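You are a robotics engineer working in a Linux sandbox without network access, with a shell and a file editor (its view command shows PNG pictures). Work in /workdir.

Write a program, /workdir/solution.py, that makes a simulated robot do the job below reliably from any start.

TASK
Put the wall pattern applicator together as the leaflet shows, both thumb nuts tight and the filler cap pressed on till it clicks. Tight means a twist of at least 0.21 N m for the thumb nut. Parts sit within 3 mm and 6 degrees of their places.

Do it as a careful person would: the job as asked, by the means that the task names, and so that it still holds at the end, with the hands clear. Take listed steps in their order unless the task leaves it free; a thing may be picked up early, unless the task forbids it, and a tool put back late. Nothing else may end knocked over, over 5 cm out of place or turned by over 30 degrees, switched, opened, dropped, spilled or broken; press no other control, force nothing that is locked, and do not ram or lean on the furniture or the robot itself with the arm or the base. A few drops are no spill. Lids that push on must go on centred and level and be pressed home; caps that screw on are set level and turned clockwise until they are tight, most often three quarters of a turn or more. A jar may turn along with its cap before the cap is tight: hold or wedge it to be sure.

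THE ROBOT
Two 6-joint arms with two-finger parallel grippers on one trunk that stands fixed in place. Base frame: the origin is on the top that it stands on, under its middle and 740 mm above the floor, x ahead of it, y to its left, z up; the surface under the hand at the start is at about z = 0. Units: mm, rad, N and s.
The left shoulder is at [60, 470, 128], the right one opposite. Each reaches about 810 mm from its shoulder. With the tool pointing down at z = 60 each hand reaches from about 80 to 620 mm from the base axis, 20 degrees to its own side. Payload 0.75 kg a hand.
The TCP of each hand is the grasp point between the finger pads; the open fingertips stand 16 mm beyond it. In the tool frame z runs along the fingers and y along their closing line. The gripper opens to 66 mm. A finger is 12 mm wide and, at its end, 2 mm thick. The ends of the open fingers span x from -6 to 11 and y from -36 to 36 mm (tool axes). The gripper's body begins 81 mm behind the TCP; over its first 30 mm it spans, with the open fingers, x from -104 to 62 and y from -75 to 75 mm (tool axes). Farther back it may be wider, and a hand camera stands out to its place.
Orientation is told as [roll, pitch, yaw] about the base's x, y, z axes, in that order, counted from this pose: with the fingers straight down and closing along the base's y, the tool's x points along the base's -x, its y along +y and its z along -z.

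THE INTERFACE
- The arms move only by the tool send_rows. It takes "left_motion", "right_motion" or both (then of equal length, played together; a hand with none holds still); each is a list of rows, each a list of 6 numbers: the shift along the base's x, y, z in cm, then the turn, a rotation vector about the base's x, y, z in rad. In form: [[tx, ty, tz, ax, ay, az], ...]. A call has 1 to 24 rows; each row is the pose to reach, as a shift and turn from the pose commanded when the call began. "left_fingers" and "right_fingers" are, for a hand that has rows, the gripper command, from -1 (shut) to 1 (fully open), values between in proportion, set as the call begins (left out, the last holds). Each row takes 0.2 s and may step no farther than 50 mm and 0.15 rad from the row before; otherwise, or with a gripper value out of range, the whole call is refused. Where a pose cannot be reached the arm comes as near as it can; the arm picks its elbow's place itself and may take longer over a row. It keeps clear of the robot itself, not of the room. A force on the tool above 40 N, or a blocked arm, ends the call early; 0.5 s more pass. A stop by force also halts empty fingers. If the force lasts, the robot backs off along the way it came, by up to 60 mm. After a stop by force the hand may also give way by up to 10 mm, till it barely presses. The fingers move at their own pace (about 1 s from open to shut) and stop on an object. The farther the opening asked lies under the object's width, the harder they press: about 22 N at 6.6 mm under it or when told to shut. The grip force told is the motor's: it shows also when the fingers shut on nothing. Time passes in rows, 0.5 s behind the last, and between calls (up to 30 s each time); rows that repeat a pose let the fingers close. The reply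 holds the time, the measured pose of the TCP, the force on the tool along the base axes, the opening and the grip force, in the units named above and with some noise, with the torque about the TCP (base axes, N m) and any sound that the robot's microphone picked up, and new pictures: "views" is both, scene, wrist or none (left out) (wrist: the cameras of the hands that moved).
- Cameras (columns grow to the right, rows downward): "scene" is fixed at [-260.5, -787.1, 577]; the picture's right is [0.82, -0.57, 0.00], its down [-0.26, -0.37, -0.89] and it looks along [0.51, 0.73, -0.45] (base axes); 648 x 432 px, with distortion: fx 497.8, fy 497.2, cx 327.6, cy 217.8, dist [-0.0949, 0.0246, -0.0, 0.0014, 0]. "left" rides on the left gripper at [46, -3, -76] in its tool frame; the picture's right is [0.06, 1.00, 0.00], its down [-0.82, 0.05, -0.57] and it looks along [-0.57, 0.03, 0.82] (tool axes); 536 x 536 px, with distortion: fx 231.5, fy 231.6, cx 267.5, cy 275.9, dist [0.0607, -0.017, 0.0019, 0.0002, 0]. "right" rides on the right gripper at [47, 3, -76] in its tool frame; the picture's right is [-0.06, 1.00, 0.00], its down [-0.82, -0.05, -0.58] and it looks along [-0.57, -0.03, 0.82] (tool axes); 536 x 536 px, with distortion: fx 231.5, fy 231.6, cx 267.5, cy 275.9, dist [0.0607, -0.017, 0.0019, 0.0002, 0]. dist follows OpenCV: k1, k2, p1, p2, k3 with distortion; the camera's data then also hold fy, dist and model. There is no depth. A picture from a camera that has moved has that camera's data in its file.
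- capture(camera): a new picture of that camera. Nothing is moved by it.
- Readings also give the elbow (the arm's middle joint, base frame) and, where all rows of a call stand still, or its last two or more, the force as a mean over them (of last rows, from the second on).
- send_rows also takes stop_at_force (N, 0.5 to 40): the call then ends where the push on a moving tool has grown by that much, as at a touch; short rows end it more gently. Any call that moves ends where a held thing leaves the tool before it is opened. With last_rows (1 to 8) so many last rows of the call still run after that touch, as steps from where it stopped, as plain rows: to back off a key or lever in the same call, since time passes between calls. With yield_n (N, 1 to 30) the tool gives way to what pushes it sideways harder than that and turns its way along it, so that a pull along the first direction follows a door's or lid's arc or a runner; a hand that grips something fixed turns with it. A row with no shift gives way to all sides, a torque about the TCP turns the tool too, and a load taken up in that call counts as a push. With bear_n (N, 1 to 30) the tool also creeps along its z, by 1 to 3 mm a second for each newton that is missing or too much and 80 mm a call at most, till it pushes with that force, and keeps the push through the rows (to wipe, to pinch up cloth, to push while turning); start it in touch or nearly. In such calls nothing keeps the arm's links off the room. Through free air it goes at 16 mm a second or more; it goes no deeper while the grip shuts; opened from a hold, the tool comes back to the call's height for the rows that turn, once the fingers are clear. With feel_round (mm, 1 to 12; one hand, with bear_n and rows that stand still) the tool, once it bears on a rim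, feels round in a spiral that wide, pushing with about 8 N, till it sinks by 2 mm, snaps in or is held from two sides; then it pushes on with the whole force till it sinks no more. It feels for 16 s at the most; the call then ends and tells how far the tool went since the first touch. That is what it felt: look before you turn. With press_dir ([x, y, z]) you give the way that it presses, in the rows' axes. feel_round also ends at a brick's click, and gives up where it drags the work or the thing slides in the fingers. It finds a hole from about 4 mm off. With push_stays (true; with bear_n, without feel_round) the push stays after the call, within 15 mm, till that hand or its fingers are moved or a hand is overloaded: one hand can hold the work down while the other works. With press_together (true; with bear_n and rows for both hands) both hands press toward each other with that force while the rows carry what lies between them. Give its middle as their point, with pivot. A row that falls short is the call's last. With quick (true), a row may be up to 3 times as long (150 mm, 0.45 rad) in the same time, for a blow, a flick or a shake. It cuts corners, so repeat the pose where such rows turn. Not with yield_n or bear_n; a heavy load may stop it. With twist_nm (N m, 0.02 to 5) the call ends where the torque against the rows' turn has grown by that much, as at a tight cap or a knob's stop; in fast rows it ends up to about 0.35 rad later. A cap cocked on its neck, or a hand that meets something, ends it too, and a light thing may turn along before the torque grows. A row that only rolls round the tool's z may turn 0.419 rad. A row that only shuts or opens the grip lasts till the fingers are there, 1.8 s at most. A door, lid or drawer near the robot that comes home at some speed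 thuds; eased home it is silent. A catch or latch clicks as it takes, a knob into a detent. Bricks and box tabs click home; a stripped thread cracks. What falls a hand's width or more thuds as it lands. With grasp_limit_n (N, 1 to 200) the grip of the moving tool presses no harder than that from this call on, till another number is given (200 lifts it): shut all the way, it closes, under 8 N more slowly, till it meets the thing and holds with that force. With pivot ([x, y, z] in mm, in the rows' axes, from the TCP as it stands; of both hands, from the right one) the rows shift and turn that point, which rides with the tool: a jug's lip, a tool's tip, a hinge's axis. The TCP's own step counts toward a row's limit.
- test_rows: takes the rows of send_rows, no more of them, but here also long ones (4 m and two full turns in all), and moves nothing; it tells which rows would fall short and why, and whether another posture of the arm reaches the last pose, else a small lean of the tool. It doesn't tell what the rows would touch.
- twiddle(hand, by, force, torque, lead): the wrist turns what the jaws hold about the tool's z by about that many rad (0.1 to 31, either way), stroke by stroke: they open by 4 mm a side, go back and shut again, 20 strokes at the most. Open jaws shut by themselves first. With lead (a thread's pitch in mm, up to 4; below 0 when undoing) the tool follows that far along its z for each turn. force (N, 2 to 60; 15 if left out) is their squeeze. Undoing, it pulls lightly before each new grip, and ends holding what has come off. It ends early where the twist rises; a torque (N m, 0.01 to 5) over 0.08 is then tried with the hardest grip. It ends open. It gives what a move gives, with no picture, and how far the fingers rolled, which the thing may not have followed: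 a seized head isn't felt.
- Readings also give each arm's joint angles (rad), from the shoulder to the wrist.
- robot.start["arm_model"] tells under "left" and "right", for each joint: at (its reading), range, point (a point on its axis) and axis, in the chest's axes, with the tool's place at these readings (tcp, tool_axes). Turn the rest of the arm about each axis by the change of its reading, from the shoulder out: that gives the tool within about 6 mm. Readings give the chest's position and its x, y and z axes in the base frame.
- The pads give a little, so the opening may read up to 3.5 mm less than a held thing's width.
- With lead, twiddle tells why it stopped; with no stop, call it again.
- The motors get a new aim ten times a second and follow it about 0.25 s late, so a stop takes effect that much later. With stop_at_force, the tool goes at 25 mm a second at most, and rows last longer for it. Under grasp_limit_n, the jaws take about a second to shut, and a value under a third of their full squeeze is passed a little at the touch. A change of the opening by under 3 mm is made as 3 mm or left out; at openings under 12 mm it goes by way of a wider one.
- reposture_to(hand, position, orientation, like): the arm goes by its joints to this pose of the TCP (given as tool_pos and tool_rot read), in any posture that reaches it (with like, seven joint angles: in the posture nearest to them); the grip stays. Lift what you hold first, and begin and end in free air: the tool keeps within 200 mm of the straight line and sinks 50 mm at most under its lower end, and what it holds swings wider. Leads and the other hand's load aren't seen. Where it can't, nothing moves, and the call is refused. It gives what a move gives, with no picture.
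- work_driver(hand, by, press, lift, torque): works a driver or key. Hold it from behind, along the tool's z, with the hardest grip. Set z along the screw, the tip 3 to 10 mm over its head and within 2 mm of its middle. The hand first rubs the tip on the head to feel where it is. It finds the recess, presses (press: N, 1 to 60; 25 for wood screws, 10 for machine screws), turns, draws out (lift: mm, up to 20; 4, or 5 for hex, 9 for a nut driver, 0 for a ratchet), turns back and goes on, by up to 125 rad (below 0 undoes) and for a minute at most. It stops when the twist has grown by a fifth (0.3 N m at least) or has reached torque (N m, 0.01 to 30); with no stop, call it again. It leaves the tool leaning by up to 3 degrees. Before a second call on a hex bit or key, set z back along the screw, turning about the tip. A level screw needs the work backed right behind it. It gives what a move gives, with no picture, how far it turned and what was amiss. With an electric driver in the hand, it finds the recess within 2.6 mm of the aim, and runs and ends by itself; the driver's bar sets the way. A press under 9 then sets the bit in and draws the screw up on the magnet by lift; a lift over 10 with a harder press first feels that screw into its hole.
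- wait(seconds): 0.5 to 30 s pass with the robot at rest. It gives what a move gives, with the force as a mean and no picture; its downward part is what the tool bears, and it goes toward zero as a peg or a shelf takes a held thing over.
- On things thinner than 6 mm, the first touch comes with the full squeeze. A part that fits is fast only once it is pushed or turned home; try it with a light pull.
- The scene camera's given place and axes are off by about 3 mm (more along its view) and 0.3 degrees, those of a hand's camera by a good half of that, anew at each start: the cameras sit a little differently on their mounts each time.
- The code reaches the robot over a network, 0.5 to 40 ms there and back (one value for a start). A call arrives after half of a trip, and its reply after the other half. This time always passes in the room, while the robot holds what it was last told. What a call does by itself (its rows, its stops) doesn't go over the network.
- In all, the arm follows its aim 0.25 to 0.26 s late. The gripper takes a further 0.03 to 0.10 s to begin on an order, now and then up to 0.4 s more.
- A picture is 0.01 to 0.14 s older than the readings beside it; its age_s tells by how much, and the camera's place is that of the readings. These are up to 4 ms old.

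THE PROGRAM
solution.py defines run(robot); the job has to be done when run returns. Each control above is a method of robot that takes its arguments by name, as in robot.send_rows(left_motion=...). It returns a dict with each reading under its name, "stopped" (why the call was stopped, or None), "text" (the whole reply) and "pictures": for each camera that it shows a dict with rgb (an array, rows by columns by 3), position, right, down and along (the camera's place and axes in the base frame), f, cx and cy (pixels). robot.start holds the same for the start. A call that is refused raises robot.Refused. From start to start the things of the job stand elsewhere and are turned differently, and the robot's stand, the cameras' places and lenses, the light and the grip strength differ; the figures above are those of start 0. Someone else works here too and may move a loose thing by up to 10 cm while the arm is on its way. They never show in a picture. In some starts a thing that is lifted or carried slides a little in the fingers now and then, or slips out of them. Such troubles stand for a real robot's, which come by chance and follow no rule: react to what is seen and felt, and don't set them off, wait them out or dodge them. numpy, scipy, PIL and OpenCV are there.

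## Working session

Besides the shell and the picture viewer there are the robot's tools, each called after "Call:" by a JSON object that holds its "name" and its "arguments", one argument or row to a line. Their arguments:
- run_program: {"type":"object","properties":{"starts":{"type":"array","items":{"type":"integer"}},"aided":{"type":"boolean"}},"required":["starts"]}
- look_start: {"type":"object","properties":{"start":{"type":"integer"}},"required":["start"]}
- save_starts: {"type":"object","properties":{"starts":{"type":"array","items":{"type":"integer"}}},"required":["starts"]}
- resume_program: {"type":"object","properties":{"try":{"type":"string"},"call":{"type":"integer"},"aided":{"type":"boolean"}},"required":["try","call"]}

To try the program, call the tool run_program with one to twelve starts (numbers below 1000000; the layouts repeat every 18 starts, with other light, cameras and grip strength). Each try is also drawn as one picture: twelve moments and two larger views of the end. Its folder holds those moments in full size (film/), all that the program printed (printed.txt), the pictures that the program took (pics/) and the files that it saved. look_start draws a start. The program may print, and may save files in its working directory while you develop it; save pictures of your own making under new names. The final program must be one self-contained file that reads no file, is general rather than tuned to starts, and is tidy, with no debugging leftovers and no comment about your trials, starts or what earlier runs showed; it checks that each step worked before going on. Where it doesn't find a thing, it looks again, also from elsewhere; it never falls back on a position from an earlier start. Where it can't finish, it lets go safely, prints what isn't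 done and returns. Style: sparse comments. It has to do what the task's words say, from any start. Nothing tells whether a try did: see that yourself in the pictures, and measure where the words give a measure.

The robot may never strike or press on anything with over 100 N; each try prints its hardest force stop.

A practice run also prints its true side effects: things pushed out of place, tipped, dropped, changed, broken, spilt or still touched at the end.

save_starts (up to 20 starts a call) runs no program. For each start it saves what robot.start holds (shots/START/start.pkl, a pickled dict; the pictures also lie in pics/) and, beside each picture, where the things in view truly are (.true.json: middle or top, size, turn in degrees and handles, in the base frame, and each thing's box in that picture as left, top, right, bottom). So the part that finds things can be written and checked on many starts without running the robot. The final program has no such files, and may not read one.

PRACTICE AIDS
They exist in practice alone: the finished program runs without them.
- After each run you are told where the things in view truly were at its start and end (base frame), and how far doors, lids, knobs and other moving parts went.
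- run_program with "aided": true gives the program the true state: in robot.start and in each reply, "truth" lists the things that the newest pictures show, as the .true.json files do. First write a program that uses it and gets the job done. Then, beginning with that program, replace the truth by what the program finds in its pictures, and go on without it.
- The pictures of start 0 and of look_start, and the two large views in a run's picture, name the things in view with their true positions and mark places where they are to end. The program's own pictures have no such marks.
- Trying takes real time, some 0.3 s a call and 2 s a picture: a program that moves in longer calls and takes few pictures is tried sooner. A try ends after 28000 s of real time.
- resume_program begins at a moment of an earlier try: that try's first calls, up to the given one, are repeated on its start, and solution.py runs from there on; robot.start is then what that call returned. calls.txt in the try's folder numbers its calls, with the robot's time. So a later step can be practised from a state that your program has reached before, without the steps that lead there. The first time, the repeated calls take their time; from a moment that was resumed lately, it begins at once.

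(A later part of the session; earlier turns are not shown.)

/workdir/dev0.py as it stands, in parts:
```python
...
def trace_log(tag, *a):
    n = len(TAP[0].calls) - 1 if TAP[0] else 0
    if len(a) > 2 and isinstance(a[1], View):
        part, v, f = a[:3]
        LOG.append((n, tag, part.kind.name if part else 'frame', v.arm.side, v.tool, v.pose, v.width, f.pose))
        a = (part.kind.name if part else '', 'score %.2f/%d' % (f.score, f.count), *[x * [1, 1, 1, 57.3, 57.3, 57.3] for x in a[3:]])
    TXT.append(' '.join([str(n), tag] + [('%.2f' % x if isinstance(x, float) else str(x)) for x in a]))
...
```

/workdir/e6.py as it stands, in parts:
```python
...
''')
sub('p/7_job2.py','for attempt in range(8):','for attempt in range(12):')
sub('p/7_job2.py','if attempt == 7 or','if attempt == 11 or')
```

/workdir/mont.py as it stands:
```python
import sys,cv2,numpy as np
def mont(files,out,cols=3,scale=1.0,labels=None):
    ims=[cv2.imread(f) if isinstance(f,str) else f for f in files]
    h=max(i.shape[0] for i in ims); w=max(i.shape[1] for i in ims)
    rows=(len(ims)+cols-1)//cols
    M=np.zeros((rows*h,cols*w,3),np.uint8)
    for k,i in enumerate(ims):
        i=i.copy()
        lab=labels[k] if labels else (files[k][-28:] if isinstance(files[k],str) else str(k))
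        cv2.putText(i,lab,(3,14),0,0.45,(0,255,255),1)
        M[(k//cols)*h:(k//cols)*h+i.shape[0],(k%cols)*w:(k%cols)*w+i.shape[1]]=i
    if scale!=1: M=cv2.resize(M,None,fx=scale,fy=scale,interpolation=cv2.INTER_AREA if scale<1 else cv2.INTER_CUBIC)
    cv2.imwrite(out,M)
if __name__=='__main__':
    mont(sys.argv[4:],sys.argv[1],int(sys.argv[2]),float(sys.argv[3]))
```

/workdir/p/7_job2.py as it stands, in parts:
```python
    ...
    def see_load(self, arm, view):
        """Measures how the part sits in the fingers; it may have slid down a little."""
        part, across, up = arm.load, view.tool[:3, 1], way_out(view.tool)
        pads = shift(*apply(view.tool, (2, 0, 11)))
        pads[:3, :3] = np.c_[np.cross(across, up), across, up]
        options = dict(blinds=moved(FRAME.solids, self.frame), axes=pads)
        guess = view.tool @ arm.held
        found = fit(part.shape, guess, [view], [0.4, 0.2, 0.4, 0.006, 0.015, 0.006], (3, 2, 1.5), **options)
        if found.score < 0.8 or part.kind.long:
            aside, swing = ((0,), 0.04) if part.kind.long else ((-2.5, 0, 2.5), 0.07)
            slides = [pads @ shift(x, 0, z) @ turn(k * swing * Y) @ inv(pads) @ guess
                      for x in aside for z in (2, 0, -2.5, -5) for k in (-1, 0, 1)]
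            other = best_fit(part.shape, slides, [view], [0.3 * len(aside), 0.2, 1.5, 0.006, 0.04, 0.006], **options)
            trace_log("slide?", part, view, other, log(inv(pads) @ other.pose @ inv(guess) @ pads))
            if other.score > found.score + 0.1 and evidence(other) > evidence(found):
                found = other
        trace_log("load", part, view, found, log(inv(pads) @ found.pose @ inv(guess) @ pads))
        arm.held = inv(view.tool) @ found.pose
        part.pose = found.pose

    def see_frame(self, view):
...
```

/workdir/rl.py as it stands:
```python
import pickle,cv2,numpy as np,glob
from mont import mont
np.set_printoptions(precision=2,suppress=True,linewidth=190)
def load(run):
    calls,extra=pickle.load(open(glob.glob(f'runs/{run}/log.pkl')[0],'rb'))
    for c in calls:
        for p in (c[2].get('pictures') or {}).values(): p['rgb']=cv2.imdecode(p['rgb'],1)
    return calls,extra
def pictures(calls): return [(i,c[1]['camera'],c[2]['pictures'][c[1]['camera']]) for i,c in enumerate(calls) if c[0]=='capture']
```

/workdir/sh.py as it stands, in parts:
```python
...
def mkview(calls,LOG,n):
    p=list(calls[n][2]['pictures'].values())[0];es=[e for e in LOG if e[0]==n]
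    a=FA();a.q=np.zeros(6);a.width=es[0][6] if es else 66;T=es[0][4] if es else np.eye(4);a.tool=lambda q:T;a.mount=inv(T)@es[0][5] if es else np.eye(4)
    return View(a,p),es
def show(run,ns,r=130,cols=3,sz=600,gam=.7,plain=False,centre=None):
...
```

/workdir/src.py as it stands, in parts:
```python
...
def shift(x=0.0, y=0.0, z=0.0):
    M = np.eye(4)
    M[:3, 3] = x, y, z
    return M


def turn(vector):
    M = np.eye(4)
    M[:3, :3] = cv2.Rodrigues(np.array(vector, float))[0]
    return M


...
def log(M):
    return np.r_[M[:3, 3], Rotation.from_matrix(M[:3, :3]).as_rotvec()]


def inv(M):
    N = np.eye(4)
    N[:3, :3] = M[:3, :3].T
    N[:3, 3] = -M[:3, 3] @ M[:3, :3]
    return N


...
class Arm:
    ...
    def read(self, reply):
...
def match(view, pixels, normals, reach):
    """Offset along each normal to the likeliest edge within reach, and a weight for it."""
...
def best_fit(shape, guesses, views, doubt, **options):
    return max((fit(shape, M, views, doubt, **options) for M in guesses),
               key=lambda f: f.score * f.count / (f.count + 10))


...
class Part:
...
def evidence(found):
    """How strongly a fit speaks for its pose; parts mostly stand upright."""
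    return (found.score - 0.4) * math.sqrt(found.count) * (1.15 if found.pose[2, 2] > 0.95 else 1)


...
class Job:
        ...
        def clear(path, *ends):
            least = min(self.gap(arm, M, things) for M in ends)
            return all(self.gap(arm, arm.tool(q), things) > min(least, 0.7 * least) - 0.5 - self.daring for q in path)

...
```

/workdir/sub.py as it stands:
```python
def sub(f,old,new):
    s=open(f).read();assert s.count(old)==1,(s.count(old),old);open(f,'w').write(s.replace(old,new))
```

```bash
cd /workdir && cat p/7_job.py
```

```text
# ---------------------------------------------------------------- the job

STEPS = [*((BLOCK, shift(x, s * RAIL, 44)) for s in (1, -1) for x in (52, 0, -52)),
         (SPONGE, shift(0, 0, 60.5)), (PATTERN, shift(-52, 0, 60.5)), (SCOOP, shift(52, 0, 60.5)),
         (WIPER, shift(SLOT, 0, 40.5)),
         *((BAR, shift(0, s * RAIL, 70)) for s in (1, -1)),
         *((NUT, shift(STUD, s * RAIL, 80)) for s in (1, -1)),
         (CAP, shift(*NECK, TOP))]
SURVEY = [(-15, 260, 0), (35, 200, 0), (85, 240, 0), (88, 410, 0), (60, 400, 0), (52, 480, 25), (30, 480, 25),
          (25, 400, 0), (5, 440, 25)]
FRAME_VIEWS = [(330, 10, 0, 0), (250, 15, -18, -50), (240, 0, 10, -100), (260, 35, 0, -20),
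               (250, 15, 18, 50), (240, 0, -10, 100), (240, 20, 0, 150)]
SEARCH_VIEWS = [(320, 0, 0, 0), (280, 10, -15, -70), (280, 10, 15, 70),
                (270, 20, 0, 20), (250, 0, -20, -120), (250, 0, 20, 120)]
Move = namedtuple("Move", "cost arm hold end")


def rest_pose(arm):
    return around_shoulder(arm, -25, 210, 300)


class Job:
    def __init__(self, robot):
        self.arms = [Arm(robot, side) for side in SIDE]
        self.parts = [Part(kind) for kind, _ in STEPS] + [Part(STAND)]
        self.frame, self.clutter, self.goal = None, [], (None, None)
        self.decoys = {}  # for each tint, where other things have it
        self.letdowns = []  # where a kind of part seemed to be and was not
        self.snags = []  # the arms' goals when something went wrong
        self.daring = 0  # by how many mm the hand may now come closer to other things

    def known(self, *but):
        return [part for part in self.parts if part.known and part not in but]

    def holder(self, part):
        """The thing that the part may stand in."""
        return self.parts[-1] if part.kind is WIPER else None

    def work(self, *but):
        return [(FRAME, self.frame), (SURROUNDINGS, self.frame), *((part.shape, part.pose) for part in self.known(*but))]

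    def things(self, *but):
        return ROBOT + self.work(*but) + [(shape, np.eye(4)) for shape in self.clutter]

    def blinds(self, *but):
        """The solids that may hide something: the frame and the known parts, but for those named."""
        things = [(part.shape, part.pose) for part in self.known(*but)] + [(FRAME, self.frame)] * (FRAME not in but)
        return [solid for shape, M in things for solid in moved(shape.solids, M)]

    # ---- getting to know the place

    def survey(self, arm):
        views = []
        for azimuth, radius, tilt in SURVEY:
            arm.swing(arm.solve(around_shoulder(arm, azimuth, radius, 300, tilt)), opening=66)
            views.append(arm.look())
        arm.swing(arm.solve(rest_pose(arm)))
        return views

    def prepare(self):
        for arm in self.arms:
            arm.swing(arm.solve(rest_pose(arm)), opening=66)
        survey, closer = [], []
        for arm in self.arms:
            survey += self.survey(arm)
            find_mount(arm, survey[-len(SURVEY):])
        for view in survey:
            view.update()
        rough = frame_outline(survey)
        if rough is None:
            raise Trouble("the frame is not to be seen")
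        guesses = [rough @ turn(k * math.pi / 2 * Z) @ shift(-26) for k in range(4)]
        for arm in self.arms:
            for distance, tilt, lean, spin in FRAME_VIEWS:
                q = viewpoint(arm, rough[:3, 3] + TOP * Z, distance, tilt, lean, spin)
                if q is not None:
                    arm.swing(q)
                    closer.append(arm.look())
                    seen = sight_frame(closer[-1], guesses, len(arm.sightings) < 3)
                    if seen is not None:
                        self.frame = calibrate(self.arms, seen if self.frame is None else self.frame)
                        guesses = [self.frame]
            arm.swing(arm.solve(rest_pose(arm)))
            arm.parked = True
            if len(arm.sightings) < 3:
                raise Trouble("the frame is not recognised")
        for view in survey:
            view.update()
            if view.shows(apply(self.frame, FRAME.points)).mean() > 0.5:
                sight_frame(view, guesses, False)
        self.frame = calibrate(self.arms, self.frame)
        for view in survey + closer:
            view.update()
        self.take_stock(Overview(survey + closer))

    def take_stock(self, overview):
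        for kind in SPONGE, PATTERN, SCOOP, STAND, WIPER, BAR, CAP, NUT, BLOCK:
            parts = [part for part in self.parts if part.kind is kind]
            self.assign(parts, self.proposals(parts, overview, kind.lifts), 0.62)
        self.clutter = overview.clutter(self.things())
        elsewhere = ~overview.covered(self.work(), 0, 3)
        self.decoys = {tint: overview.cells[(overview.layer(tint, 14) > 0.4) & elsewhere] for tint in TINTS}

    def proposals(self, parts, overview, lifts, berths=()):
        """Poses, each with its merit, in which the overview may show these parts of one kind."""
        kind, stand = parts[0].kind, self.holder(parts[0])
        blinds = self.blinds(*(part for part in self.parts if not part.seated))
        found = candidates(kind, len(parts), overview, lifts, self.things(), blinds)
        if kind is STAND:
            full = candidates(FULL_STAND, 1, overview, lifts, self.things(), blinds)
            found += [(merit + 0.25, pose) for merit, pose in full]
        if stand and stand.known and (parts[0].last is None or apart(parts[0].last, stand.pose)[0] < 150):
            berths = [*berths, stand.pose @ shift(z=5.5) @ kind.rests[0]]
            blinds += moved(stand.shape.solids, stand.pose)
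        found += [(score + 0.15, pose) for score, pose in (recognise(kind, [M], overview.views, blinds) for M in berths)]
        return found

    def assign(self, missing, found, least):
        """Gives the missing parts the likeliest poses that no known part explains."""
        for merit, pose in sorted(found, key=lambda pair: -pair[0]):
            if missing and merit > least:
                part = missing[0]
                if not any(map(Part(part.kind, pose).meets, self.known(self.holder(part)))):
                    part.pose, part.known, missing = pose, True, missing[1:]
                    part.last = pose if part.last is None else part.last
                    trace_log("found", part.kind.name, merit, part.middle, pose[2, :3], truth_near(part.middle))
                    for shape in self.clutter:
                        shape.cloud = shape.cloud[norm(shape.cloud - part.middle, axis=1) > part.shape.radius + 12]

    def spot(self, part, overview, least):
        """Picks out a lost part, in a pose in which it could lie and where nothing like it was before."""
        kind, work, found = part.kind, self.work(self.holder(part)), []
        seats = [self.frame @ seat for other, seat in STEPS
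                 if other is kind and part.last is not None and apart(self.frame @ seat, part.last)[0] < 100]
        for merit, pose in self.proposals([part], overview, {*kind.lifts, 10, 24, 45, 60, 80}, seats):
            trial = Part(kind, pose)
            borne = trial.could_rest(work) or any(apart(seat, pose)[0] < 8 for seat in seats)
            decoy = norm(self.decoys[kind.patch.tint] - trial.middle[:2], axis=1).min(initial=np.inf) < 8
            letdowns = sum(other is kind and apart(M, pose)[0] < 20 for other, M in self.letdowns)
            found.append((merit - 0.35 * (not borne) - 0.2 * decoy - 0.1 * letdowns, pose))
        self.assign([part], found, least)

    def seek(self, part):
        """Looks for a part round where it last was, then all over the table."""
        views = []
        if part.last is not None:
            point = part.last[:3, 3] * [1, 1, 0]
            arm = min(self.arms, key=lambda arm: norm(point - shoulder(arm.side)))
            for angles in np.roll(SEARCH_VIEWS, 3 * (len(self.snags) // 2), 0):
                q = viewpoint(arm, point, *angles)
                if len(views) < 3 and q is not None and room(arm.tool(q), 66, self.things()) > 20:
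                    with suppress(Trouble):
                        self.travel(arm, arm.tool(q), opening=66)
                        views.append(arm.look())
            if views:
                self.spot(part, Overview(views, point[:2], (240, 240)), 0.68)
        if not part.known:
            for arm in self.arms:
                self.park(arm)
            views += [view for arm in self.arms for view in self.survey(arm)]
            self.spot(part, Overview(views), 0.55 - 0.03 * self.daring)
        if not part.known:
            raise Trouble("it is nowhere to be seen")

    # ---- moving about

    def aloft(self, arm, tool, height):
        """Poses within reach above this one, with hand and load at that height; the nearest first."""
        points = [*finger_corners(arm.width), PALM_CORNERS]
        if arm.load:
            points.append(apply(arm.held, arm.load.shape.cloud))
        M = shift(z=max(0, height - apply(tool, np.concatenate(points))[:, 2].min())) @ tool
        azimuth = heading(arm, tool[:3, 3])
        shifts = [shift(*turn((azimuth + a * DEG) * Z)[:3, 0] * back) for back in (10, 20, 35, 60, 90, 130)
                  for a in (180, 0, 120, -120)]
        return itertools.islice((S @ M for S in (np.eye(4), *shifts) if arm.reaches(S @ M, 0.05)), 8)

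    def gap(self, arm, tool, things):
        """How far the hand and its load stay from the things, up to 15 mm."""
        least = min(15, room(tool, arm.width, things))
        if arm.load:
            points = apply(tool @ arm.held, arm.load.shape.cloud[::5])
            least = min(least, *(clearance(shape.solids, apply(inv(M), points))
                                 for shape, M in things if shape is not GUARD))
        return least

    def route(self, arm, goal):
        """Joint vectors that lead straight to a near goal, or else up, across and down to it."""
        things = self.things(arm.load) + [(OTHER_HAND, other.tool()) for other in self.arms if other is not arm]
        start, dice = arm.tool(), np.random.default_rng(len(self.snags))

        def clear(path, *ends):
            least = min(self.gap(arm, M, things) for M in ends)
            return all(self.gap(arm, arm.tool(q), things) > min(least, 0.7 * least) - 0.5 - self.daring for q in path)

        def straight(a, b):
            try:
                path = arm.straight(a, b)
            except Trouble:
                return None
            return path if clear(arm.straight(a, b, 12), a, b) else None

        distance, angle = apart(start, goal)
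        if distance < 110 and angle < 0.6 and not arm.load and (direct := straight(start, goal)):
            return direct
        for height in 108, 150, 210, 280:
            rise = next((path for up in self.aloft(arm, start, height) if (path := straight(start, up))), None)
            over = next((over for over in self.aloft(arm, goal, height) if straight(over, goal)), None)
            if rise is None or over is None:
                continue
            first, last = rise[-1], arm.solve(over, 0.07)
            vias = first + dice.random((40, 6)) * (last - first)
            vias[:, :3] += dice.normal([0, -0.2, 0.1], 0.2, (40, 3))
            vias = sorted((via for via in vias.clip(LOW, HIGH) if ordinary(arm.side, via)),
                          key=lambda via: norm(via - first) + norm(via - last))
            for via in None, *vias:
                across = arm.arc(first, last) if via is None else arm.arc(first, via)[:-2] + arm.arc(via, last)
                lowest = min(arm.tool(q)[2, 3] for q in across)
                if lowest > min(arm.tool(first)[2, 3], over[2, 3]) - 20 and clear(across, arm.tool(first), over):
                    return rise[:-2] + across[:-1] + arm.straight(over, goal)
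        raise Trouble("there is no clear way")

    def park(self, arm):
        if not arm.parked:
            arm.follow(self.route(arm, rest_pose(arm)))
            arm.parked = True

    def travel(self, arm, goal, **options):
        for other in self.arms:
            if other is not arm and not other.load:
                self.park(other)
        path = self.route(arm, goal)
        arm.parked = False
        arm.follow(path, **options)

    # ---- planning

    def effort(self, arm, tool):
        """The arm's strain at this pose, and more where something like it went wrong before."""
        cost = strain(arm, tool)
        near = [M for other, M in self.snags if other is arm and cost is not None and apart(tool, M)[0] < 40]
        return cost and cost + sum(1.0 * (apart(tool, M)[1] < 0.15) + 0.6 * (abs(tool[:3, 1] @ M[:3, 1]) > 0.95)
                                   for M in near)

    def moves(self, choice, ends):
        """Every way of either arm to use one of these holds at one of these poses, easiest first."""
        tools = [(hold, end, end @ hold.pose) for hold in choice for end in ends]
        found = [Move(cost + hold.cost, arm, hold, end) for hold, end, tool in tools if workable(tool)
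                 for arm in self.arms if (cost := self.effort(arm, tool)) is not None]
        return sorted(found, key=lambda move: move.cost)

    def roomy(self, part, move, seated=False):
        tool, things = move.end @ move.hold.pose, self.things(part)
        if seated:
            return passable(shift(z=part.kind.loose) @ tool, move.hold.width + 3, things, 0, 0.5)
        return passable(tool, move.hold.width + 8, things, table_under(part, move.end), 1 - self.daring)

    def takes(self, part):
        """The moves that could pick the part up; an arm that is already there keeps its way."""
        found = []
        for move in self.moves(part.kind.holds, [part.pose]):
            distance, angle = apart(move.arm.tool(), part.pose @ move.hold.pose)
            found.append(move._replace(cost=move.cost + min(0.5, distance / 1000 + angle)))
        return sorted(found, key=lambda move: move.cost)

    def straight_in(self, part, takes, puts, limit):
        """The easiest move that both picks the part up and seats it, or None."""
        take = {(move.arm, id(move.hold)): move for move in takes}
        pairs = [(take[put.arm, id(put.hold)], put) for put in puts if (put.arm, id(put.hold)) in take]
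        blocked = set()
        for first, put in sorted(pairs, key=lambda pair: pair[0].cost + pair[1].cost):
            if first.cost + put.cost - put.hold.cost < limit and id(put.hold) not in blocked:
                if not self.roomy(part, first):
                    blocked.add(id(put.hold))
                elif self.roomy(part, put, True):
                    return put
        return None

    def some(self, part, moves, count, seated=False):
        return list(itertools.islice((move for move in moves if self.roomy(part, move, seated)), count))

    def places(self, part, rest):
        """Places and turns for the part, lying so, on free table well within both arms' reach."""
        doubtful = [(kind.shape, M) for kind, M in self.letdowns]
        cloud = np.concatenate([apply(M, shape.cloud) for shape, M in self.things(part) + doubtful])
        taken, outline = KDTree(cloud[cloud[:, 2] < 120, :2]), apply(rest, part.shape.cloud[::3])
        grid = sorted(itertools.product(range(80, 460, 20), range(-340, 341, 20)), key=lambda p: math.hypot(p[0] - 190, p[1]))
        spots, found = [], []
        for spot in grid:
            if len(spots) < 16 and math.hypot(*spot) > 145 and all(math.dist(spot, other) > 35 for other in spots):
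                turned = (shift(*spot) @ turn(yaw * DEG * Z) for yaw in range(0, 360, 30))
                free = [M for M in turned if taken.query(apply(M, outline)[:, :2])[0].min() > 20]
                spots += [spot] * bool(free)
                found += free
        return found

    def relay(self, part, takes, puts):
        """The move to a free place from which the part is easier to seat, turning it upright on the way."""
        def usable(hold, M):
            tool = M @ hold.pose
            return workable(tool) and room(tool, hold.width + 8, [], table_under(part, M)) > 1

        for rest, landing in part.kind.landings:
            level = rest[2, 2]
            if level < part.pose[2, 2] - 0.5:
                break
            if abs(level) < 0.5:
                twin = max(part.kind.twins, key=lambda twin: (rest @ twin)[2, :3] @ part.pose[2, :3])
                rest, landing = rest @ twin, landing @ twin
            firsts = self.some(part, (move for move in takes if usable(move.hold, landing)), 10)
            if not firsts:
                continue
            seconds = self.some(part, puts, 6, True) if level > 0.5 else [
                Move(hold.cost, arm, hold, rest) for hold in part.kind.holds if usable(hold, rest)
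                and any(usable(hold, M) for other, M in part.kind.landings if other[2, 2] > level + 0.5)
                for arm in self.arms][:12]
            options = []
            for place in self.places(part, rest):
                both = [[move._replace(cost=move.cost + cost, end=place @ M) for move in moves
                         if (cost := self.effort(move.arm, place @ M @ move.hold.pose)) is not None]
                        for moves, M in ((firsts, landing), (seconds, rest))]
                if all(both):
                    options.append([min(moves, key=lambda move: move.cost) for moves in both])
            for pair in sorted(options, key=lambda pair: pair[0].cost + pair[1].cost):
                if all(self.roomy(part, move) and room(move.end @ move.hold.pose, 66, ROBOT, -np.inf) > 25
                       for move in pair):
                    return pair[0]
        return None

    def meeting(self, part, takes, puts):
        """The moves of the two arms that pass the wiper from one to the other."""
        takes, puts, options = self.some(part, takes, 8), self.some(part, puts, None, True), []
        pairs = [(take.cost + put.cost - min(gap, 45) / 15, take, put) for take in takes for put in puts
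                 if take.arm is not put.arm and (gap := room(take.hold.pose, 66, [(OTHER_HAND, put.hold.pose)], -np.inf)) > 20]
        for x, y, yaw, roll in itertools.product((220, 300), (-100, 0, 100), range(0, 360, 20), (-45, 45)):
            pose, known = shift(x, y, 190) @ turn(yaw * DEG * Z) @ turn(roll * DEG * Y), {}
            for cost, *pair in pairs:
                for move in pair:
                    if id(move) not in known:
                        known[id(move)] = self.effort(move.arm, pose @ move.hold.pose)
                costs = [known[id(move)] for move in pair]
                if None not in costs:
                    options.append((cost + sum(costs) + 2 * max(costs), pose, *pair))
        for _, pose, take, put in sorted(options, key=lambda option: option[0]):
            if all(room(pose @ move.hold.pose @ shift(z=-back), 66, self.things(part)) > 30
                   for move in (take, put) for back in (0, 90)):
                return take._replace(end=pose), put
        return None, None

    def plan(self, part, puts, relays):
        """The next move with the part, and the move that seats it if that can follow without setting it down."""
        takes = self.takes(part)
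        easy = [move for move in takes if relays or move.cost - move.hold.cost < 3]
        move = put = self.straight_in(part, easy, puts, 5.5)
        if move is None and part.kind is not WIPER and relays < 5:
            move = self.relay(part, takes, puts)
        if move is None:
            move = put = self.straight_in(part, takes, puts, 12)
        if move is None and part.kind is WIPER:
            return self.meeting(part, takes, puts)
        return move, put

    def overlook(self, part):
        """An arm and a pose of its tool from which to have a closer look at the part."""
        tools = [(arm, placed(outward(heading(arm, part.middle), tilt * DEG), part.middle + 15 * Z))
                 for arm in self.arms for tilt in (-30, 0, 25, 50)]
        tools = [(cost + 3 * (room(tool, 66, ROBOT, -np.inf) < 5), arm, tool) for arm, tool in tools
                 if (cost := self.effort(arm, tool)) is not None]
        if not tools:
            self.doubt(part)
            raise Trouble("it is out of reach")
        return min(tools, key=lambda option: option[0])[1:]
```

```bash
cd /workdir && cat dev0.py dev1.py dev3.py build.py && ls runs | tail -25 && grep -h " load " runs/032_start261/log.txt | tail -8
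```

```text
import pickle, traceback
np.set_printoptions(precision=2, suppress=True, linewidth=170)
class Tap:
    """records every call"""
    def __init__(s, robot):
        s.r = robot; s.start = robot.start; s.Refused = robot.Refused; s.calls = [('start', {}, s.strip(robot.start))]
    def strip(s, d):
        d = dict(d)
        if d.get('pictures'): d['pictures'] = {k: {**v, 'rgb': cv2.imencode('.png', v['rgb'])[1]} for k, v in d['pictures'].items()}
        return d
    def __getattr__(s, name):
        def f(**kw):
            r = getattr(s.r, name)(**kw); s.calls.append((name, kw, s.strip(r)))
            if (r.get('t') or 0) > LIMIT[0]: raise RuntimeError('dev time limit')
            return r
        return f
LIMIT = [2800]; LOG = []; TAP = [None]; TXT = []; SNAPS = {}
def trace_log(tag, *a):
    n = len(TAP[0].calls) - 1 if TAP[0] else 0
    if len(a) > 2 and isinstance(a[1], View):
        part, v, f = a[:3]
        LOG.append((n, tag, part.kind.name if part else 'frame', v.arm.side, v.tool, v.pose, v.width, f.pose))
        a = (part.kind.name if part else '', 'score %.2f/%d' % (f.score, f.count), *[x * [1, 1, 1, 57.3, 57.3, 57.3] for x in a[3:]])
    TXT.append(' '.join([str(n), tag] + [('%.2f' % x if isinstance(x, float) else str(x)) for x in a]))
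KINDS = {'bearing block': BLOCK, 'keeper bar': BAR, 'paint wiper': WIPER, 'thumb nut': NUT, 'filler cap': CAP, 'pattern roller': PATTERN, 'sponge roller': SPONGE, 'scoop roller': SCOOP}
def say(arm): return [l for l in arm.text.split('\n') if not l.startswith(('left_', 'right_', 'chest', 'left j', 'right j', 't:'))]
def truth_near(point):
    T = [c[2]['truth'] for c in TAP[0].calls if 'truth' in c[2]][-32:] if TAP[0] else []
    for some in T[::-1]:
        t = min(some, key=lambda t: norm(np.array(t['centre']) - point), default=None)
        if t and norm(np.array(t['centre']) - point) < 25: return '%s %s yaw %s tilt %s' % (t['name'], t['centre'], t['yaw'], t['tilt'])
def snapshot(job):
    return dict(frame=job.frame.tolist(), parts=[(None if p.pose is None else p.pose.tolist(), p.known, p.seated) for p in job.parts],
                arms=[dict(fix=a.fix.tolist(), mount=a.mount.tolist(), command=a.command.tolist(), parked=a.parked) for a in job.arms],
                clutter=[c.cloud.astype(int).tolist() for c in job.clutter], decoys={k: v.astype(int).tolist() for k, v in job.decoys.items() if k != 'bare'})
def restore(robot, S):
    job = Job.__new__(Job); job.frame = np.array(S['frame']); job.arms = []; job.letdowns = []; job.snags = []; job.goal = (None, None); job.clutter = []; job.daring = 0
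    job.parts = [Part(kind) for kind, _ in STEPS] + [Part(STAND)]
    for p, (M, known, seated) in zip(job.parts, S['parts']): p.pose, p.known, p.seated = None if M is None else np.array(M), known, seated; p.last = p.pose
    job.decoys = {k: np.array(v, float).reshape(-1, 2) for k, v in S.get('decoys', {t: [] for t in TINTS}).items()}
    for c in S['clutter']:
        if c: job.clutter.append(Shape(1)); job.clutter[-1].cloud = np.array(c, float)
    for side, A in zip(SIDE, S['arms']):
        a = Arm.__new__(Arm); a.robot, a.side, a.clicked, a.origin = robot, side, False, None; a.read(robot.start); a.checks = 2; a.sightings = []; a.load = a.hold = a.held = None
        a.fix, a.mount, a.command, a.parked = np.array(A['fix']), np.array(A['mount']), np.array(A['command']), A['parked']; job.arms.append(a)
    return job
_mount = Job.mount
def mount(job, kind, seat):
    C = TAP[0].calls; n = max(k for k, c in enumerate(C) if c[0] not in ('capture', 'test_rows')); step = next(k for k, s in enumerate(STEPS) if s[1] is seat)
    SNAPS[step] = dict(snapshot(job), call=n, step=step); trace_log('STEP', step, kind.name, 't', C[n][2]['t'])
    return _mount(job, kind, seat)
Job.mount = mount
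def logged(main):
    def run(robot):
        robot = TAP[0] = Tap(robot)
        try: main(robot)
        except Exception: trace_log('CRASH', traceback.format_exc())
        finally: open('log.txt', 'w').write('\n'.join(TXT) + '\n'); pickle.dump((robot.calls, (LOG, SNAPS)), open('log.pkl', 'wb'))
    return run
run = logged(run)
def main(robot):
    job = Job(robot); job.prepare()
    for kind, seat in STEPS:
        try: job.mount(kind, seat)
        except Trouble as e: print('FAILED', kind.name, e); trace_log('FAILED', kind.name, e); job.empty_hands()
    for arm in job.arms: job.park(arm)
run = logged(main)

# test harness: lets go of some parts on the way, so that the recovery gets practised
LIMIT[0] = 3300
DOOM = {}
_pick, _send = Job.pick, Arm.send
def pick(job, arm, part, hold, **k):
    DOOM['rows'] = None
    _pick(job, arm, part, hold, **k)
    rng = DOOM.setdefault('rng', np.random.default_rng(int(abs(job.frame[0, 3]) * 1000)))
    if DOOM.get('n', 0) < 4 and not k and rng.random() < (0.1 if part.kind is BLOCK else 0.2): DOOM['rows'] = int(rng.integers(3, 32))
def send(arm, poses, opening=None, **options):
    k = DOOM.get('rows')
    if arm.load and k is not None:
        if k < len(poses):
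            DOOM['rows'] = None; DOOM['n'] = DOOM.get('n', 0) + 1
            if k: _send(arm, poses[:k], opening, **options)
            part, arm.load = arm.load, None
            trace_log('DROP', part.kind.name, part.middle)
            _send(arm, poses[k:k + 3], min(66, arm.width + 12))
            part.pose, part.known = arm.tool() @ arm.held, False
            raise Trouble('dropped for the test')
        DOOM['rows'] -= len(poses)
    _send(arm, poses, opening, **options)
Job.pick, Arm.send = pick, send
import sys,glob
s=''.join(open(f).read() for f in sorted(glob.glob('p/*.py')))
open('src.py','w').write(s)
for f in sys.argv[1:]: s+=open(f).read()
open('solution.py','w').write(s)
compile(s,'solution.py','exec')
029_start241
029_start242
029_start243
030_start0
031_start244
031_start245
031_start246
031_start247
031_start248
031_start249
031_start250
031_start251
031_start252
031_start253
032_start249
032_start254
032_start255
032_start256
032_start257
032_start258
032_start259
032_start260
032_start261
032_start262
033_start0
290 load sponge roller score 1.00/52 [ 0.04  0.05  0.26  0.   -0.19 -0.4 ]
320 load pattern roller score 0.88/49 [ 0.04  0.02  0.3   0.01 -1.17 -0.21]
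350 load scoop roller score 0.96/49 [-0.01  0.02  0.31  0.    0.21 -0.29]
389 load wiper score 0.73/243 [-0.07  1.02 -0.6   0.    0.06 -0.04]
408 load wiper score 0.85/68 [-0.03  0.16 -1.71 -0.18 -0.57 -0.26]
438 load keeper bar score 0.90/110 [ 0.05 -0.08  0.33 -0.01  0.08 -0.05]
472 load keeper bar score 0.45/119 [-0.   -0.06  0.05  0.   -0.35 -0.05]
522 load keeper bar score 0.90/80 [-0.07 -0.07 -0.01  0.    0.25  0.07]
```

```bash
cd /workdir && cat p/4_calib.py && cat rp.py sh.py
```

```text
# ---------------------------------------------------------------- calibration

def heading(arm, point):
    x, y, _ = point - shoulder(arm.side)
    return math.atan2(y, x)


def outward(azimuth, tilt=0.0, lean=0.0, spin=0.0):
    """Tool orientation that points down, tilted away along the azimuth."""
    return turn(azimuth * Z) @ turn(-tilt * Y) @ turn(lean * X) @ turn(spin * Z) @ DOWN


def around_shoulder(arm, azimuth, radius, z, tilt=0):
    a = SIDE[arm.side] * azimuth * DEG
    x, y, _ = shoulder(arm.side)
    return placed(outward(a, tilt * DEG), (x + radius * math.cos(a), y + radius * math.sin(a), z))


def viewpoint(arm, point, distance, tilt=0, lean=0, spin=0):
    """Joints that show the point above the fingertips, tilting farther as the reach needs it."""
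    for more in range(0, 65, 5):
        R = outward(heading(arm, point), (tilt + more) * DEG, lean * DEG, spin * DEG)
        q = arm.solve(placed(R, point - R[:3, :3] @ (arm.mount[:3, 3] + distance * np.array([-0.15, 0, 0.99]))))
        if q is not None and q[2] > 0.65:
            return q
    return None


def find_mount(arm, views):
    """Finds how the camera sits on the hand from the fingers' outline."""
    blend = copy.copy(views[0])
    blend.rgb = np.mean([view.rgb for view in views], 0)
    guesses = [blend.pose @ shift(*offset) @ blend.back @ blend.tool
               for offset in itertools.product((-4, -2, 0, 2, 4), (-4, -2, 0, 2, 4), (-3, 3))]
    found = best_fit(finger_shape(blend.width), guesses, [blend], [2, 2, 2, 0.002, 0.002, 0.002],
                     reaches=(6, 5, 3, 2), blinds=None, axes=blend.pose)
    if found.score > 0.5:
        arm.mount = inv(found.pose) @ blend.pose


def frame_outline(views):
    """Rough middle and turn (but for quarter turns) of the green frame."""
    x, y = np.meshgrid(np.arange(0, 800, 4.0), np.arange(-600, 600, 4.0))
    grid = np.stack([x, y, np.full_like(x, TOP - 10)], -1)
    votes, seen = 0, 0
    for view in views:
        pixels = view.pixels(grid)
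        free = view.sample(view.free, pixels)
        votes, seen = votes + free * view.tints_at(pixels)[..., TINTS["green"]], seen + free
    mask = cv2.morphologyEx((votes > 0.45 * seen).astype(np.uint8), cv2.MORPH_OPEN, np.ones((7, 7)))
    n, labels, stats, _ = cv2.connectedComponentsWithStats(mask)
    if n < 2 or stats[1:, 4].max() < 1200:
        return None
    middle, _, angle = cv2.minAreaRect(grid[labels == 1 + stats[1:, 4].argmax()][:, :2].astype(np.float32))
    return shift(*middle) @ turn(angle * DEG * Z)


def sight_frame(view, guesses, wide):
    """Fits the frame in one picture and keeps the result to calibrate that arm."""
    if wide:
        tips = [(0, 0, 0), (0.05, 0, 0), (-0.05, 0, 0), (0, 0.05, 0), (0, -0.05, 0)]
        eye = shift(*view.eye)
        guesses = [eye @ turn(tip) @ inv(eye) @ M @ turn(a * Z)
                   for M in guesses for tip in tips for a in np.arange(-0.09, 0.1, 0.03)]
        guesses = [placed(M, (*view.ground(view.pixels(M[:3, 3]), 0)[0, :2], 0)) for M in guesses]
    guesses = search(FRAME, guesses, [view], 44 if wide else 14, 2, 4 if wide else 1)
    M = best_fit(FRAME, guesses, [view], [15] * 3 + [0.06] * 3, reaches=(8, 6, 4, 3, 2)).pose
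    found = fit(FRAME, M, [view], [15] * 3 + [0.06] * 3, (2, 1.5), axes=M)
    if found.score < 0.65 or found.count < 150:
        return None
    lever = inv(found.pose) @ view.pose
    carry = np.block([[np.eye(3), np.cross(np.eye(3), lever[:3, 3])], [np.zeros((3, 3)), np.eye(3)]])
    spread = np.linalg.inv(found.information) + carry @ np.diag([0.25 ** 2] * 3 + [6e-4 ** 2] * 3) @ carry.T
    view.arm.sightings.append((view.q, lever, np.linalg.cholesky(np.linalg.inv(spread)).T))
    return found.pose


def calibrate(arms, frame):
    """Fits each arm's errors and the frame's pose to all sightings; returns that pose."""
    doubt = np.r_[[0.05] * 6, [4] * 3, [0.6] * 3, [0.003] * 3]

    def pose(x):
        return shift(*x[:2]) @ turn(x[2] * Z)

    def misfit(x):
        out = []
        for arm, fix in zip(arms, x[3:].reshape(2, -1)):
            out.append(fix / doubt)
            for q, lever, weight in arm.sightings:
                out.append(weight @ log(lever @ inv(arm.tool(q, fix) @ arm.mount) @ pose(x)))
        return np.concatenate(out)

    start = np.r_[frame[:2, 3], math.atan2(frame[1, 0], frame[0, 0]), arms[0].fix, arms[1].fix]
    x = least_squares(misfit, start, loss="soft_l1", f_scale=3, x_scale=np.r_[5, 5, 0.02, doubt, doubt],
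                      ftol=1e-3, max_nfev=15).x
    arms[0].fix, arms[1].fix = x[3:].reshape(2, -1)
    return pose(x)
from rl import *
import src,time,os
exec(open('dev0.py').read(),src.__dict__)
from src import *
class Replay:
    """replays a log; motion calls are matched loosely: jump to the reading before the next capture"""
    Refused=KeyError
    def __init__(s,calls): s.calls=calls[:1];s.all=calls;s.start=calls[0][2];s.n=0
    def nextcap(s): return next((n for n in range(s.n+1,len(s.all)) if s.all[n][0]=='capture'),len(s.all))
    def send_rows(s,**kw):
        side='left' if 'left_motion' in kw else 'right';n=s.nextcap()
        return [c for c in s.all[:n] if c[0]!='capture'][-1][2]
    def capture(s,**kw):
        s.n=s.nextcap();s.calls=s.all[:s.n+1];assert s.all[s.n][1]==kw;return s.all[s.n][2]
def views_at(job,calls,ns):
    A={a.side:a for a in job.arms};V=[]
    for n in ns:
        a=A[calls[n][1]['camera']];a.read([c for c in calls[:n] if c[0]!='capture'][-1][2]);V.append(View(a,calls[n][2]['pictures'][a.side]))
    return V
def job_at(run,step):
    calls,(LOG,S)=load(run);r=Replay(calls);r.start=calls[S[step]['call']][2];return restore(r,S[step]),calls,LOG
"""show logged fits: python3 sh.py run n1 n2 ... [-c cols] [-r radius]"""
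from rl import *
import src,sys
from src import *
KN={k.name:k.shape for k in vars(src).values() if isinstance(k,Kind)};KN['frame']=FRAME
class FA: pass
def mkview(calls,LOG,n):
    p=list(calls[n][2]['pictures'].values())[0];es=[e for e in LOG if e[0]==n]
    a=FA();a.q=np.zeros(6);a.width=es[0][6] if es else 66;T=es[0][4] if es else np.eye(4);a.tool=lambda q:T;a.mount=inv(T)@es[0][5] if es else np.eye(4)
    return View(a,p),es
def show(run,ns,r=130,cols=3,sz=600,gam=.7,plain=False,centre=None):
    calls,(LOG,_)=load(run);ims=[]
    for n in ns:
        while calls[n][0]!='capture': n-=1
        v,es=mkview(calls,LOG,n);c=np.array([268,215.]);pts=[]
        for e in es:
            p=trace(v,KN[e[2]],e[7],())[1];pts.append(p)
            if e[2]!='frame' and len(p): c=(p.min(0)+p.max(0))/2
        if centre is not None: c=np.array(centre,float)
        sc=sz/(2*r);A=np.array([[sc,0,sz/2-c[0]*sc],[0,sc,sz/2-c[1]*sc]])
        im=cv2.warpAffine((255*(v.rgb[:,:,::-1]/255)**gam).astype('u1'),A,(sz,sz),flags=cv2.INTER_CUBIC)
        for p,col in zip(pts,[(0,0,255),(255,0,255),(255,255,0)]*5):
            for q in (p*sc+A[:,2]) if not plain else []: cv2.circle(im,tuple(np.round(q*16).astype(int)),18,col,-1,cv2.LINE_AA,4)
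        ims.append(im)
    mont(ims,'v/a.png',cols,labels=[str(n) for n in ns])
if __name__=='__main__':
    import argparse;P=argparse.ArgumentParser();P.add_argument('run');P.add_argument('n',type=int,nargs='+');P.add_argument('-r',type=int,default=130);P.add_argument('-c',type=int,default=3);P.add_argument('-s',type=int,default=500);P.add_argument('-p',action='store_true')
    a=P.parse_args();show(a.run,a.n,a.r,a.c,a.s,plain=a.p)
```

```bash
cd /workdir && cat > m41.py <<'E'
import glob,re,collections,numpy as np
D=collections.defaultdict(list)
for f in sorted(glob.glob('runs/02[89]*/log.txt')+glob.glob('runs/03[12]*/log.txt')):
    L=open(f).read().split('\n')
    for i,l in enumerate(L):
        m=re.match(r'(\d+) load (.*) score ([\d.]+)/(\d+) (.*)',l)
        if m:
            nx=L[i+1].split()[1] if len(L[i+1].split())>1 else ''
            D[m[2],nx=='frame'].append((float(m[3]),int(m[4]),f.split('/')[1],int(m[1])))
for k,v in sorted(D.items()):
    v.sort(); print(k,len(v),np.percentile([x[0] for x in v],[2,10,50]).round(2),[(a,b,c[:3]+c[9:],d) for a,b,c,d in v[:6]])
E
python3 m41.py
```

```text
('bearing block', False) 132 [0.54 0.72 0.88] [(0.27, 111, '029243', 431), (0.35, 49, '032257', 590), (0.54, 54, '032259', 387), (0.54, 70, '032259', 672), (0.58, 108, '029238', 277), (0.61, 110, '032259', 270)]
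('bearing block', True) 236 [0.68 0.76 0.86] [(0.66, 73, '028227', 195), (0.66, 80, '028227', 284), (0.67, 72, '029242', 116), (0.67, 76, '028227', 167), (0.67, 78, '032259', 978), (0.68, 66, '029242', 188)]
('filler cap', False) 10 [0.63 0.64 0.93] [(0.63, 89, '029238', 907), (0.64, 86, '029238', 1180), (0.78, 81, '029238', 882), (0.85, 40, '028219', 726), (0.93, 28, '028232', 734), (0.93, 81, '032255', 810)]
('filler cap', True) 45 [0.65 0.76 0.95] [(0.37, 35, '028219', 671), (0.69, 36, '028230', 696), (0.7, 37, '028227', 735), (0.73, 37, '028223', 634), (0.74, 35, '028218', 789), (0.78, 32, '028220', 625)]
('keeper bar', False) 20 [0.73 0.78 0.89] [(0.71, 108, '031248', 438), (0.75, 108, '029238', 476), (0.78, 72, '032258', 779), (0.84, 109, '029235', 703), (0.85, 108, '031253', 464), (0.86, 109, '028230', 430)]
('keeper bar', True) 77 [0.82 0.85 0.89] [(0.45, 119, '032261', 472), (0.81, 108, '028223', 416), (0.82, 113, '031251', 486), (0.83, 116, '032254', 820), (0.84, 109, '032258', 809), (0.84, 112, '028230', 486)]
('pattern roller', True) 40 [0.5  0.62 0.73] [(0.36, 56, '029239', 338), (0.54, 50, '028232', 321), (0.55, 56, '032257', 820), (0.62, 50, '028223', 308), (0.62, 53, '028230', 341), (0.66, 53, '029238', 384)]
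('scoop roller', True) 40 [0.73 0.77 0.85] [(0.7, 50, '031253', 372), (0.74, 47, '028223', 334), (0.74, 47, '028232', 347), (0.76, 46, '028219', 415), (0.77, 47, '032255', 430), (0.77, 52, '029235', 586)]
('sponge roller', True) 41 [0.92 0.94 0.98] [(0.92, 50, '029238', 357), (0.92, 50, '032258', 338), (0.94, 49, '031253', 310), (0.94, 50, '028219', 366), (0.94, 51, '028227', 362), (0.94, 52, '031250', 316)]
('thumb nut', False) 40 [0.67 0.76 0.83] [(0.65, 48, '032260', 1057), (0.67, 49, '031247', 513), (0.69, 51, '029239', 521), (0.75, 44, '028232', 641), (0.76, 45, '029238', 564), (0.76, 54, '032259', 1521)]
('thumb nut', True) 78 [0.7  0.75 0.82] [(0.57, 44, '032257', 1148), (0.7, 44, '028219', 547), (0.7, 44, '029238', 737), (0.73, 44, '032254', 910), (0.73, 45, '028221', 590), (0.74, 46, '029235', 933)]
('wiper', False) 18 [0.43 0.55 0.66] [(0.41, 185, '028219', 447), (0.47, 244, '028225', 453), (0.59, 152, '029235', 651), (0.59, 157, '028217', 389), (0.61, 153, '031250', 406), (0.63, 153, '029241', 571)]
('wiper', True) 40 [0.55 0.72 0.84] [(0.51, 68, '029240', 1272), (0.56, 73, '032260', 943), (0.61, 38, '028227', 444), (0.61, 71, '029243', 649), (0.73, 41, '032249', 730), (0.73, 70, '031253', 425)]
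```

```bash
cd /workdir && python3 - <<'E' 2>&1 | tail
import sh,cv2,numpy as np
from rl import *
ims=[]
for r,n in [('029_start239',338),('028_start219',671),('029_start243',431),('032_start257',590),('029_start240',1272),('032_start261',472)]:
    sh.show(r,[n],r=200,cols=1,sz=450); ims.append(cv2.imread('v/a.png'))
cv2.imwrite('v/a.png',np.vstack([np.hstack(ims[:3]),np.hstack(ims[3:])]))
E
```

```text
(no output)
```

View /workdir/v/a.png

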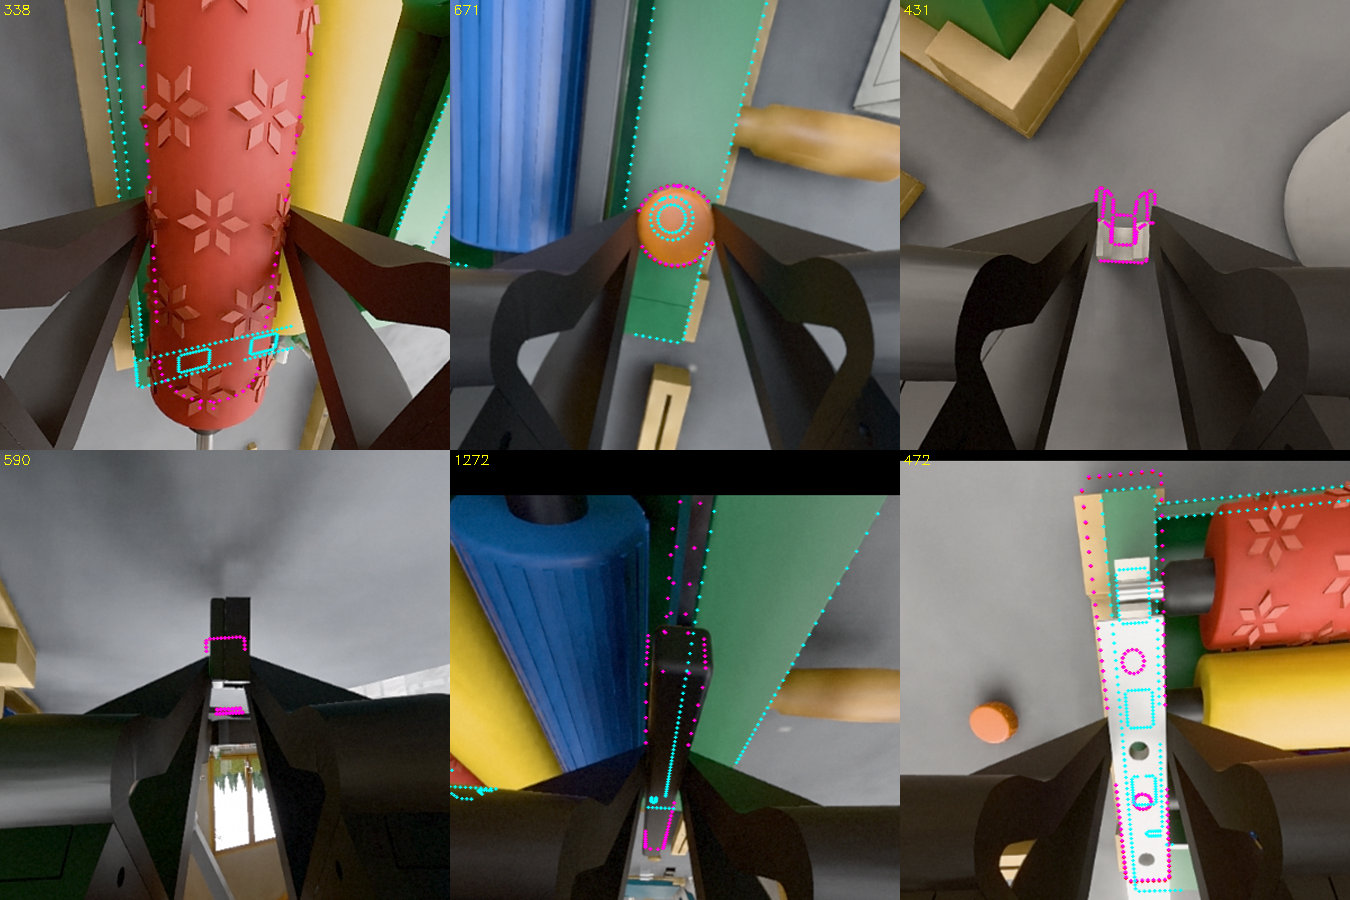

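```bash
cd /workdir && python3 - <<'E'
from sub import sub
f='p/7_job2.py'
sub(f,'''        """Measures how the part sits in the fingers; it may have slid down a little."""''','''        """Measures how the part sits in the fingers, where it may have slid; returns how well it is recognised."""''')
sub(f,'''        if found.score < 0.8 or part.kind.long:
            aside, swing = ((0,), 0.04) if part.kind.long else ((-2.5, 0, 2.5), 0.07)
            slides = [pads @ shift(x, 0, z) @ turn(k * swing * Y) @ inv(pads) @ guess
                      for x in aside for z in (2, 0, -2.5, -5) for k in (-1, 0, 1)]
            other = best_fit(part.shape, slides, [view], [0.3 * len(aside), 0.2, 1.5, 0.006, 0.04, 0.006], **options)
            trace_log("slide?", part, view, other, log(inv(pads) @ other.pose @ inv(guess) @ pads))
            if other.score > found.score + 0.1 and evidence(other) > evidence(found):
                found = other
        trace_log("load", part, view, found, log(inv(pads) @ found.pose @ inv(guess) @ pads))
        arm.held = inv(view.tool) @ found.pose
        part.pose = found.pose
''','''        stages = [(0.9, [0], 0.04), (0.65, range(-55, 56, 5), 0.08)] if part.kind.long else [(0.8, [-2.5, 0, 2.5], 0.07)]
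        for enough, aside, swing in stages:
            if found.score < enough:
                slides = [pads @ shift(x, 0, z) @ turn(k * swing * Y) @ inv(pads) @ guess
                          for x in aside for z in (2, 0, -2.5, -5) for k in (-1, 0, 1)]
                other = best_fit(part.shape, slides, [view], [0.3 * len(aside), 0.2, 1.5, 0.006, 0.04, 0.006], **options)
                trace_log("slide?", part, view, other, log(inv(pads) @ other.pose @ inv(guess) @ pads))
                if other.score > found.score + 0.1 + len(aside) / 200 and evidence(other) > evidence(found):
                    found = other
        trace_log("load", part, view, found, log(inv(pads) @ found.pose @ inv(guess) @ pads))
        arm.held, part.pose = inv(view.tool) @ found.pose, found.pose
        return found.score
''')
E
python3 build.py dev0.py dev1.py && cat > m42.py <<'E'
import sys,glob,re
from rp import *
import sh
KK={k.name:k for k in vars(src).values() if isinstance(k,Kind)}
cases=[]
for f in sorted(glob.glob('runs/02[89]*/log.txt')+glob.glob('runs/03[12]*/log.txt')):
    for l in open(f):
        m=re.match(r'(\d+) load (.*) score ([\d.]+)/(\d+) (.*)',l)
        if m and KK[m[2]].long and float(m[3])<0.65: cases.append((f.split('/')[1],int(m[1])))
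ims=[]
for run,n in cases:
    calls,(LOG,S)=load(run);v,es=sh.mkview(calls,LOG,n);e=[e for e in es if e[1]=='load'][0]
    job=Job.__new__(Job);job.frame=np.array(S[0]['frame']);a=v.arm;a.load=Part(KK[e[2]],e[7]);a.held=inv(v.tool)@e[7]
    t=time.time();src.TXT.clear();job.see_load(a,v);print(run,n,'%.1fs'%(time.time()-t));print('\n'.join(src.TXT))
E
python3 m42.py 2>&1 | tail -70
```

```text
Traceback (most recent call last):
  File "/workdir/m42.py", line 14, in <module>
    t=time.time();src.TXT.clear();job.see_load(a,v);print(run,n,'%.1fs'%(time.time()-t));print('\n'.join(src.TXT))
                                  ~~~~~~~~~~~~^^^^^
  File "/workdir/src.py", line 1713, in see_load
    trace_log("slide?", part, view, other, log(inv(pads) @ other.pose @ inv(guess) @ pads))
    ~~~~~~~~~^^^^^^^^^^^^^^^^^^^^^^^^^^^^^^^^^^^^^^^^^^^^^^^^^^^^^^^^^^^^^^^^^^^^^^^^^^^^^^
  File "<string>", line 24, in trace_log
AttributeError: 'FA' object has no attribute 'side'
```

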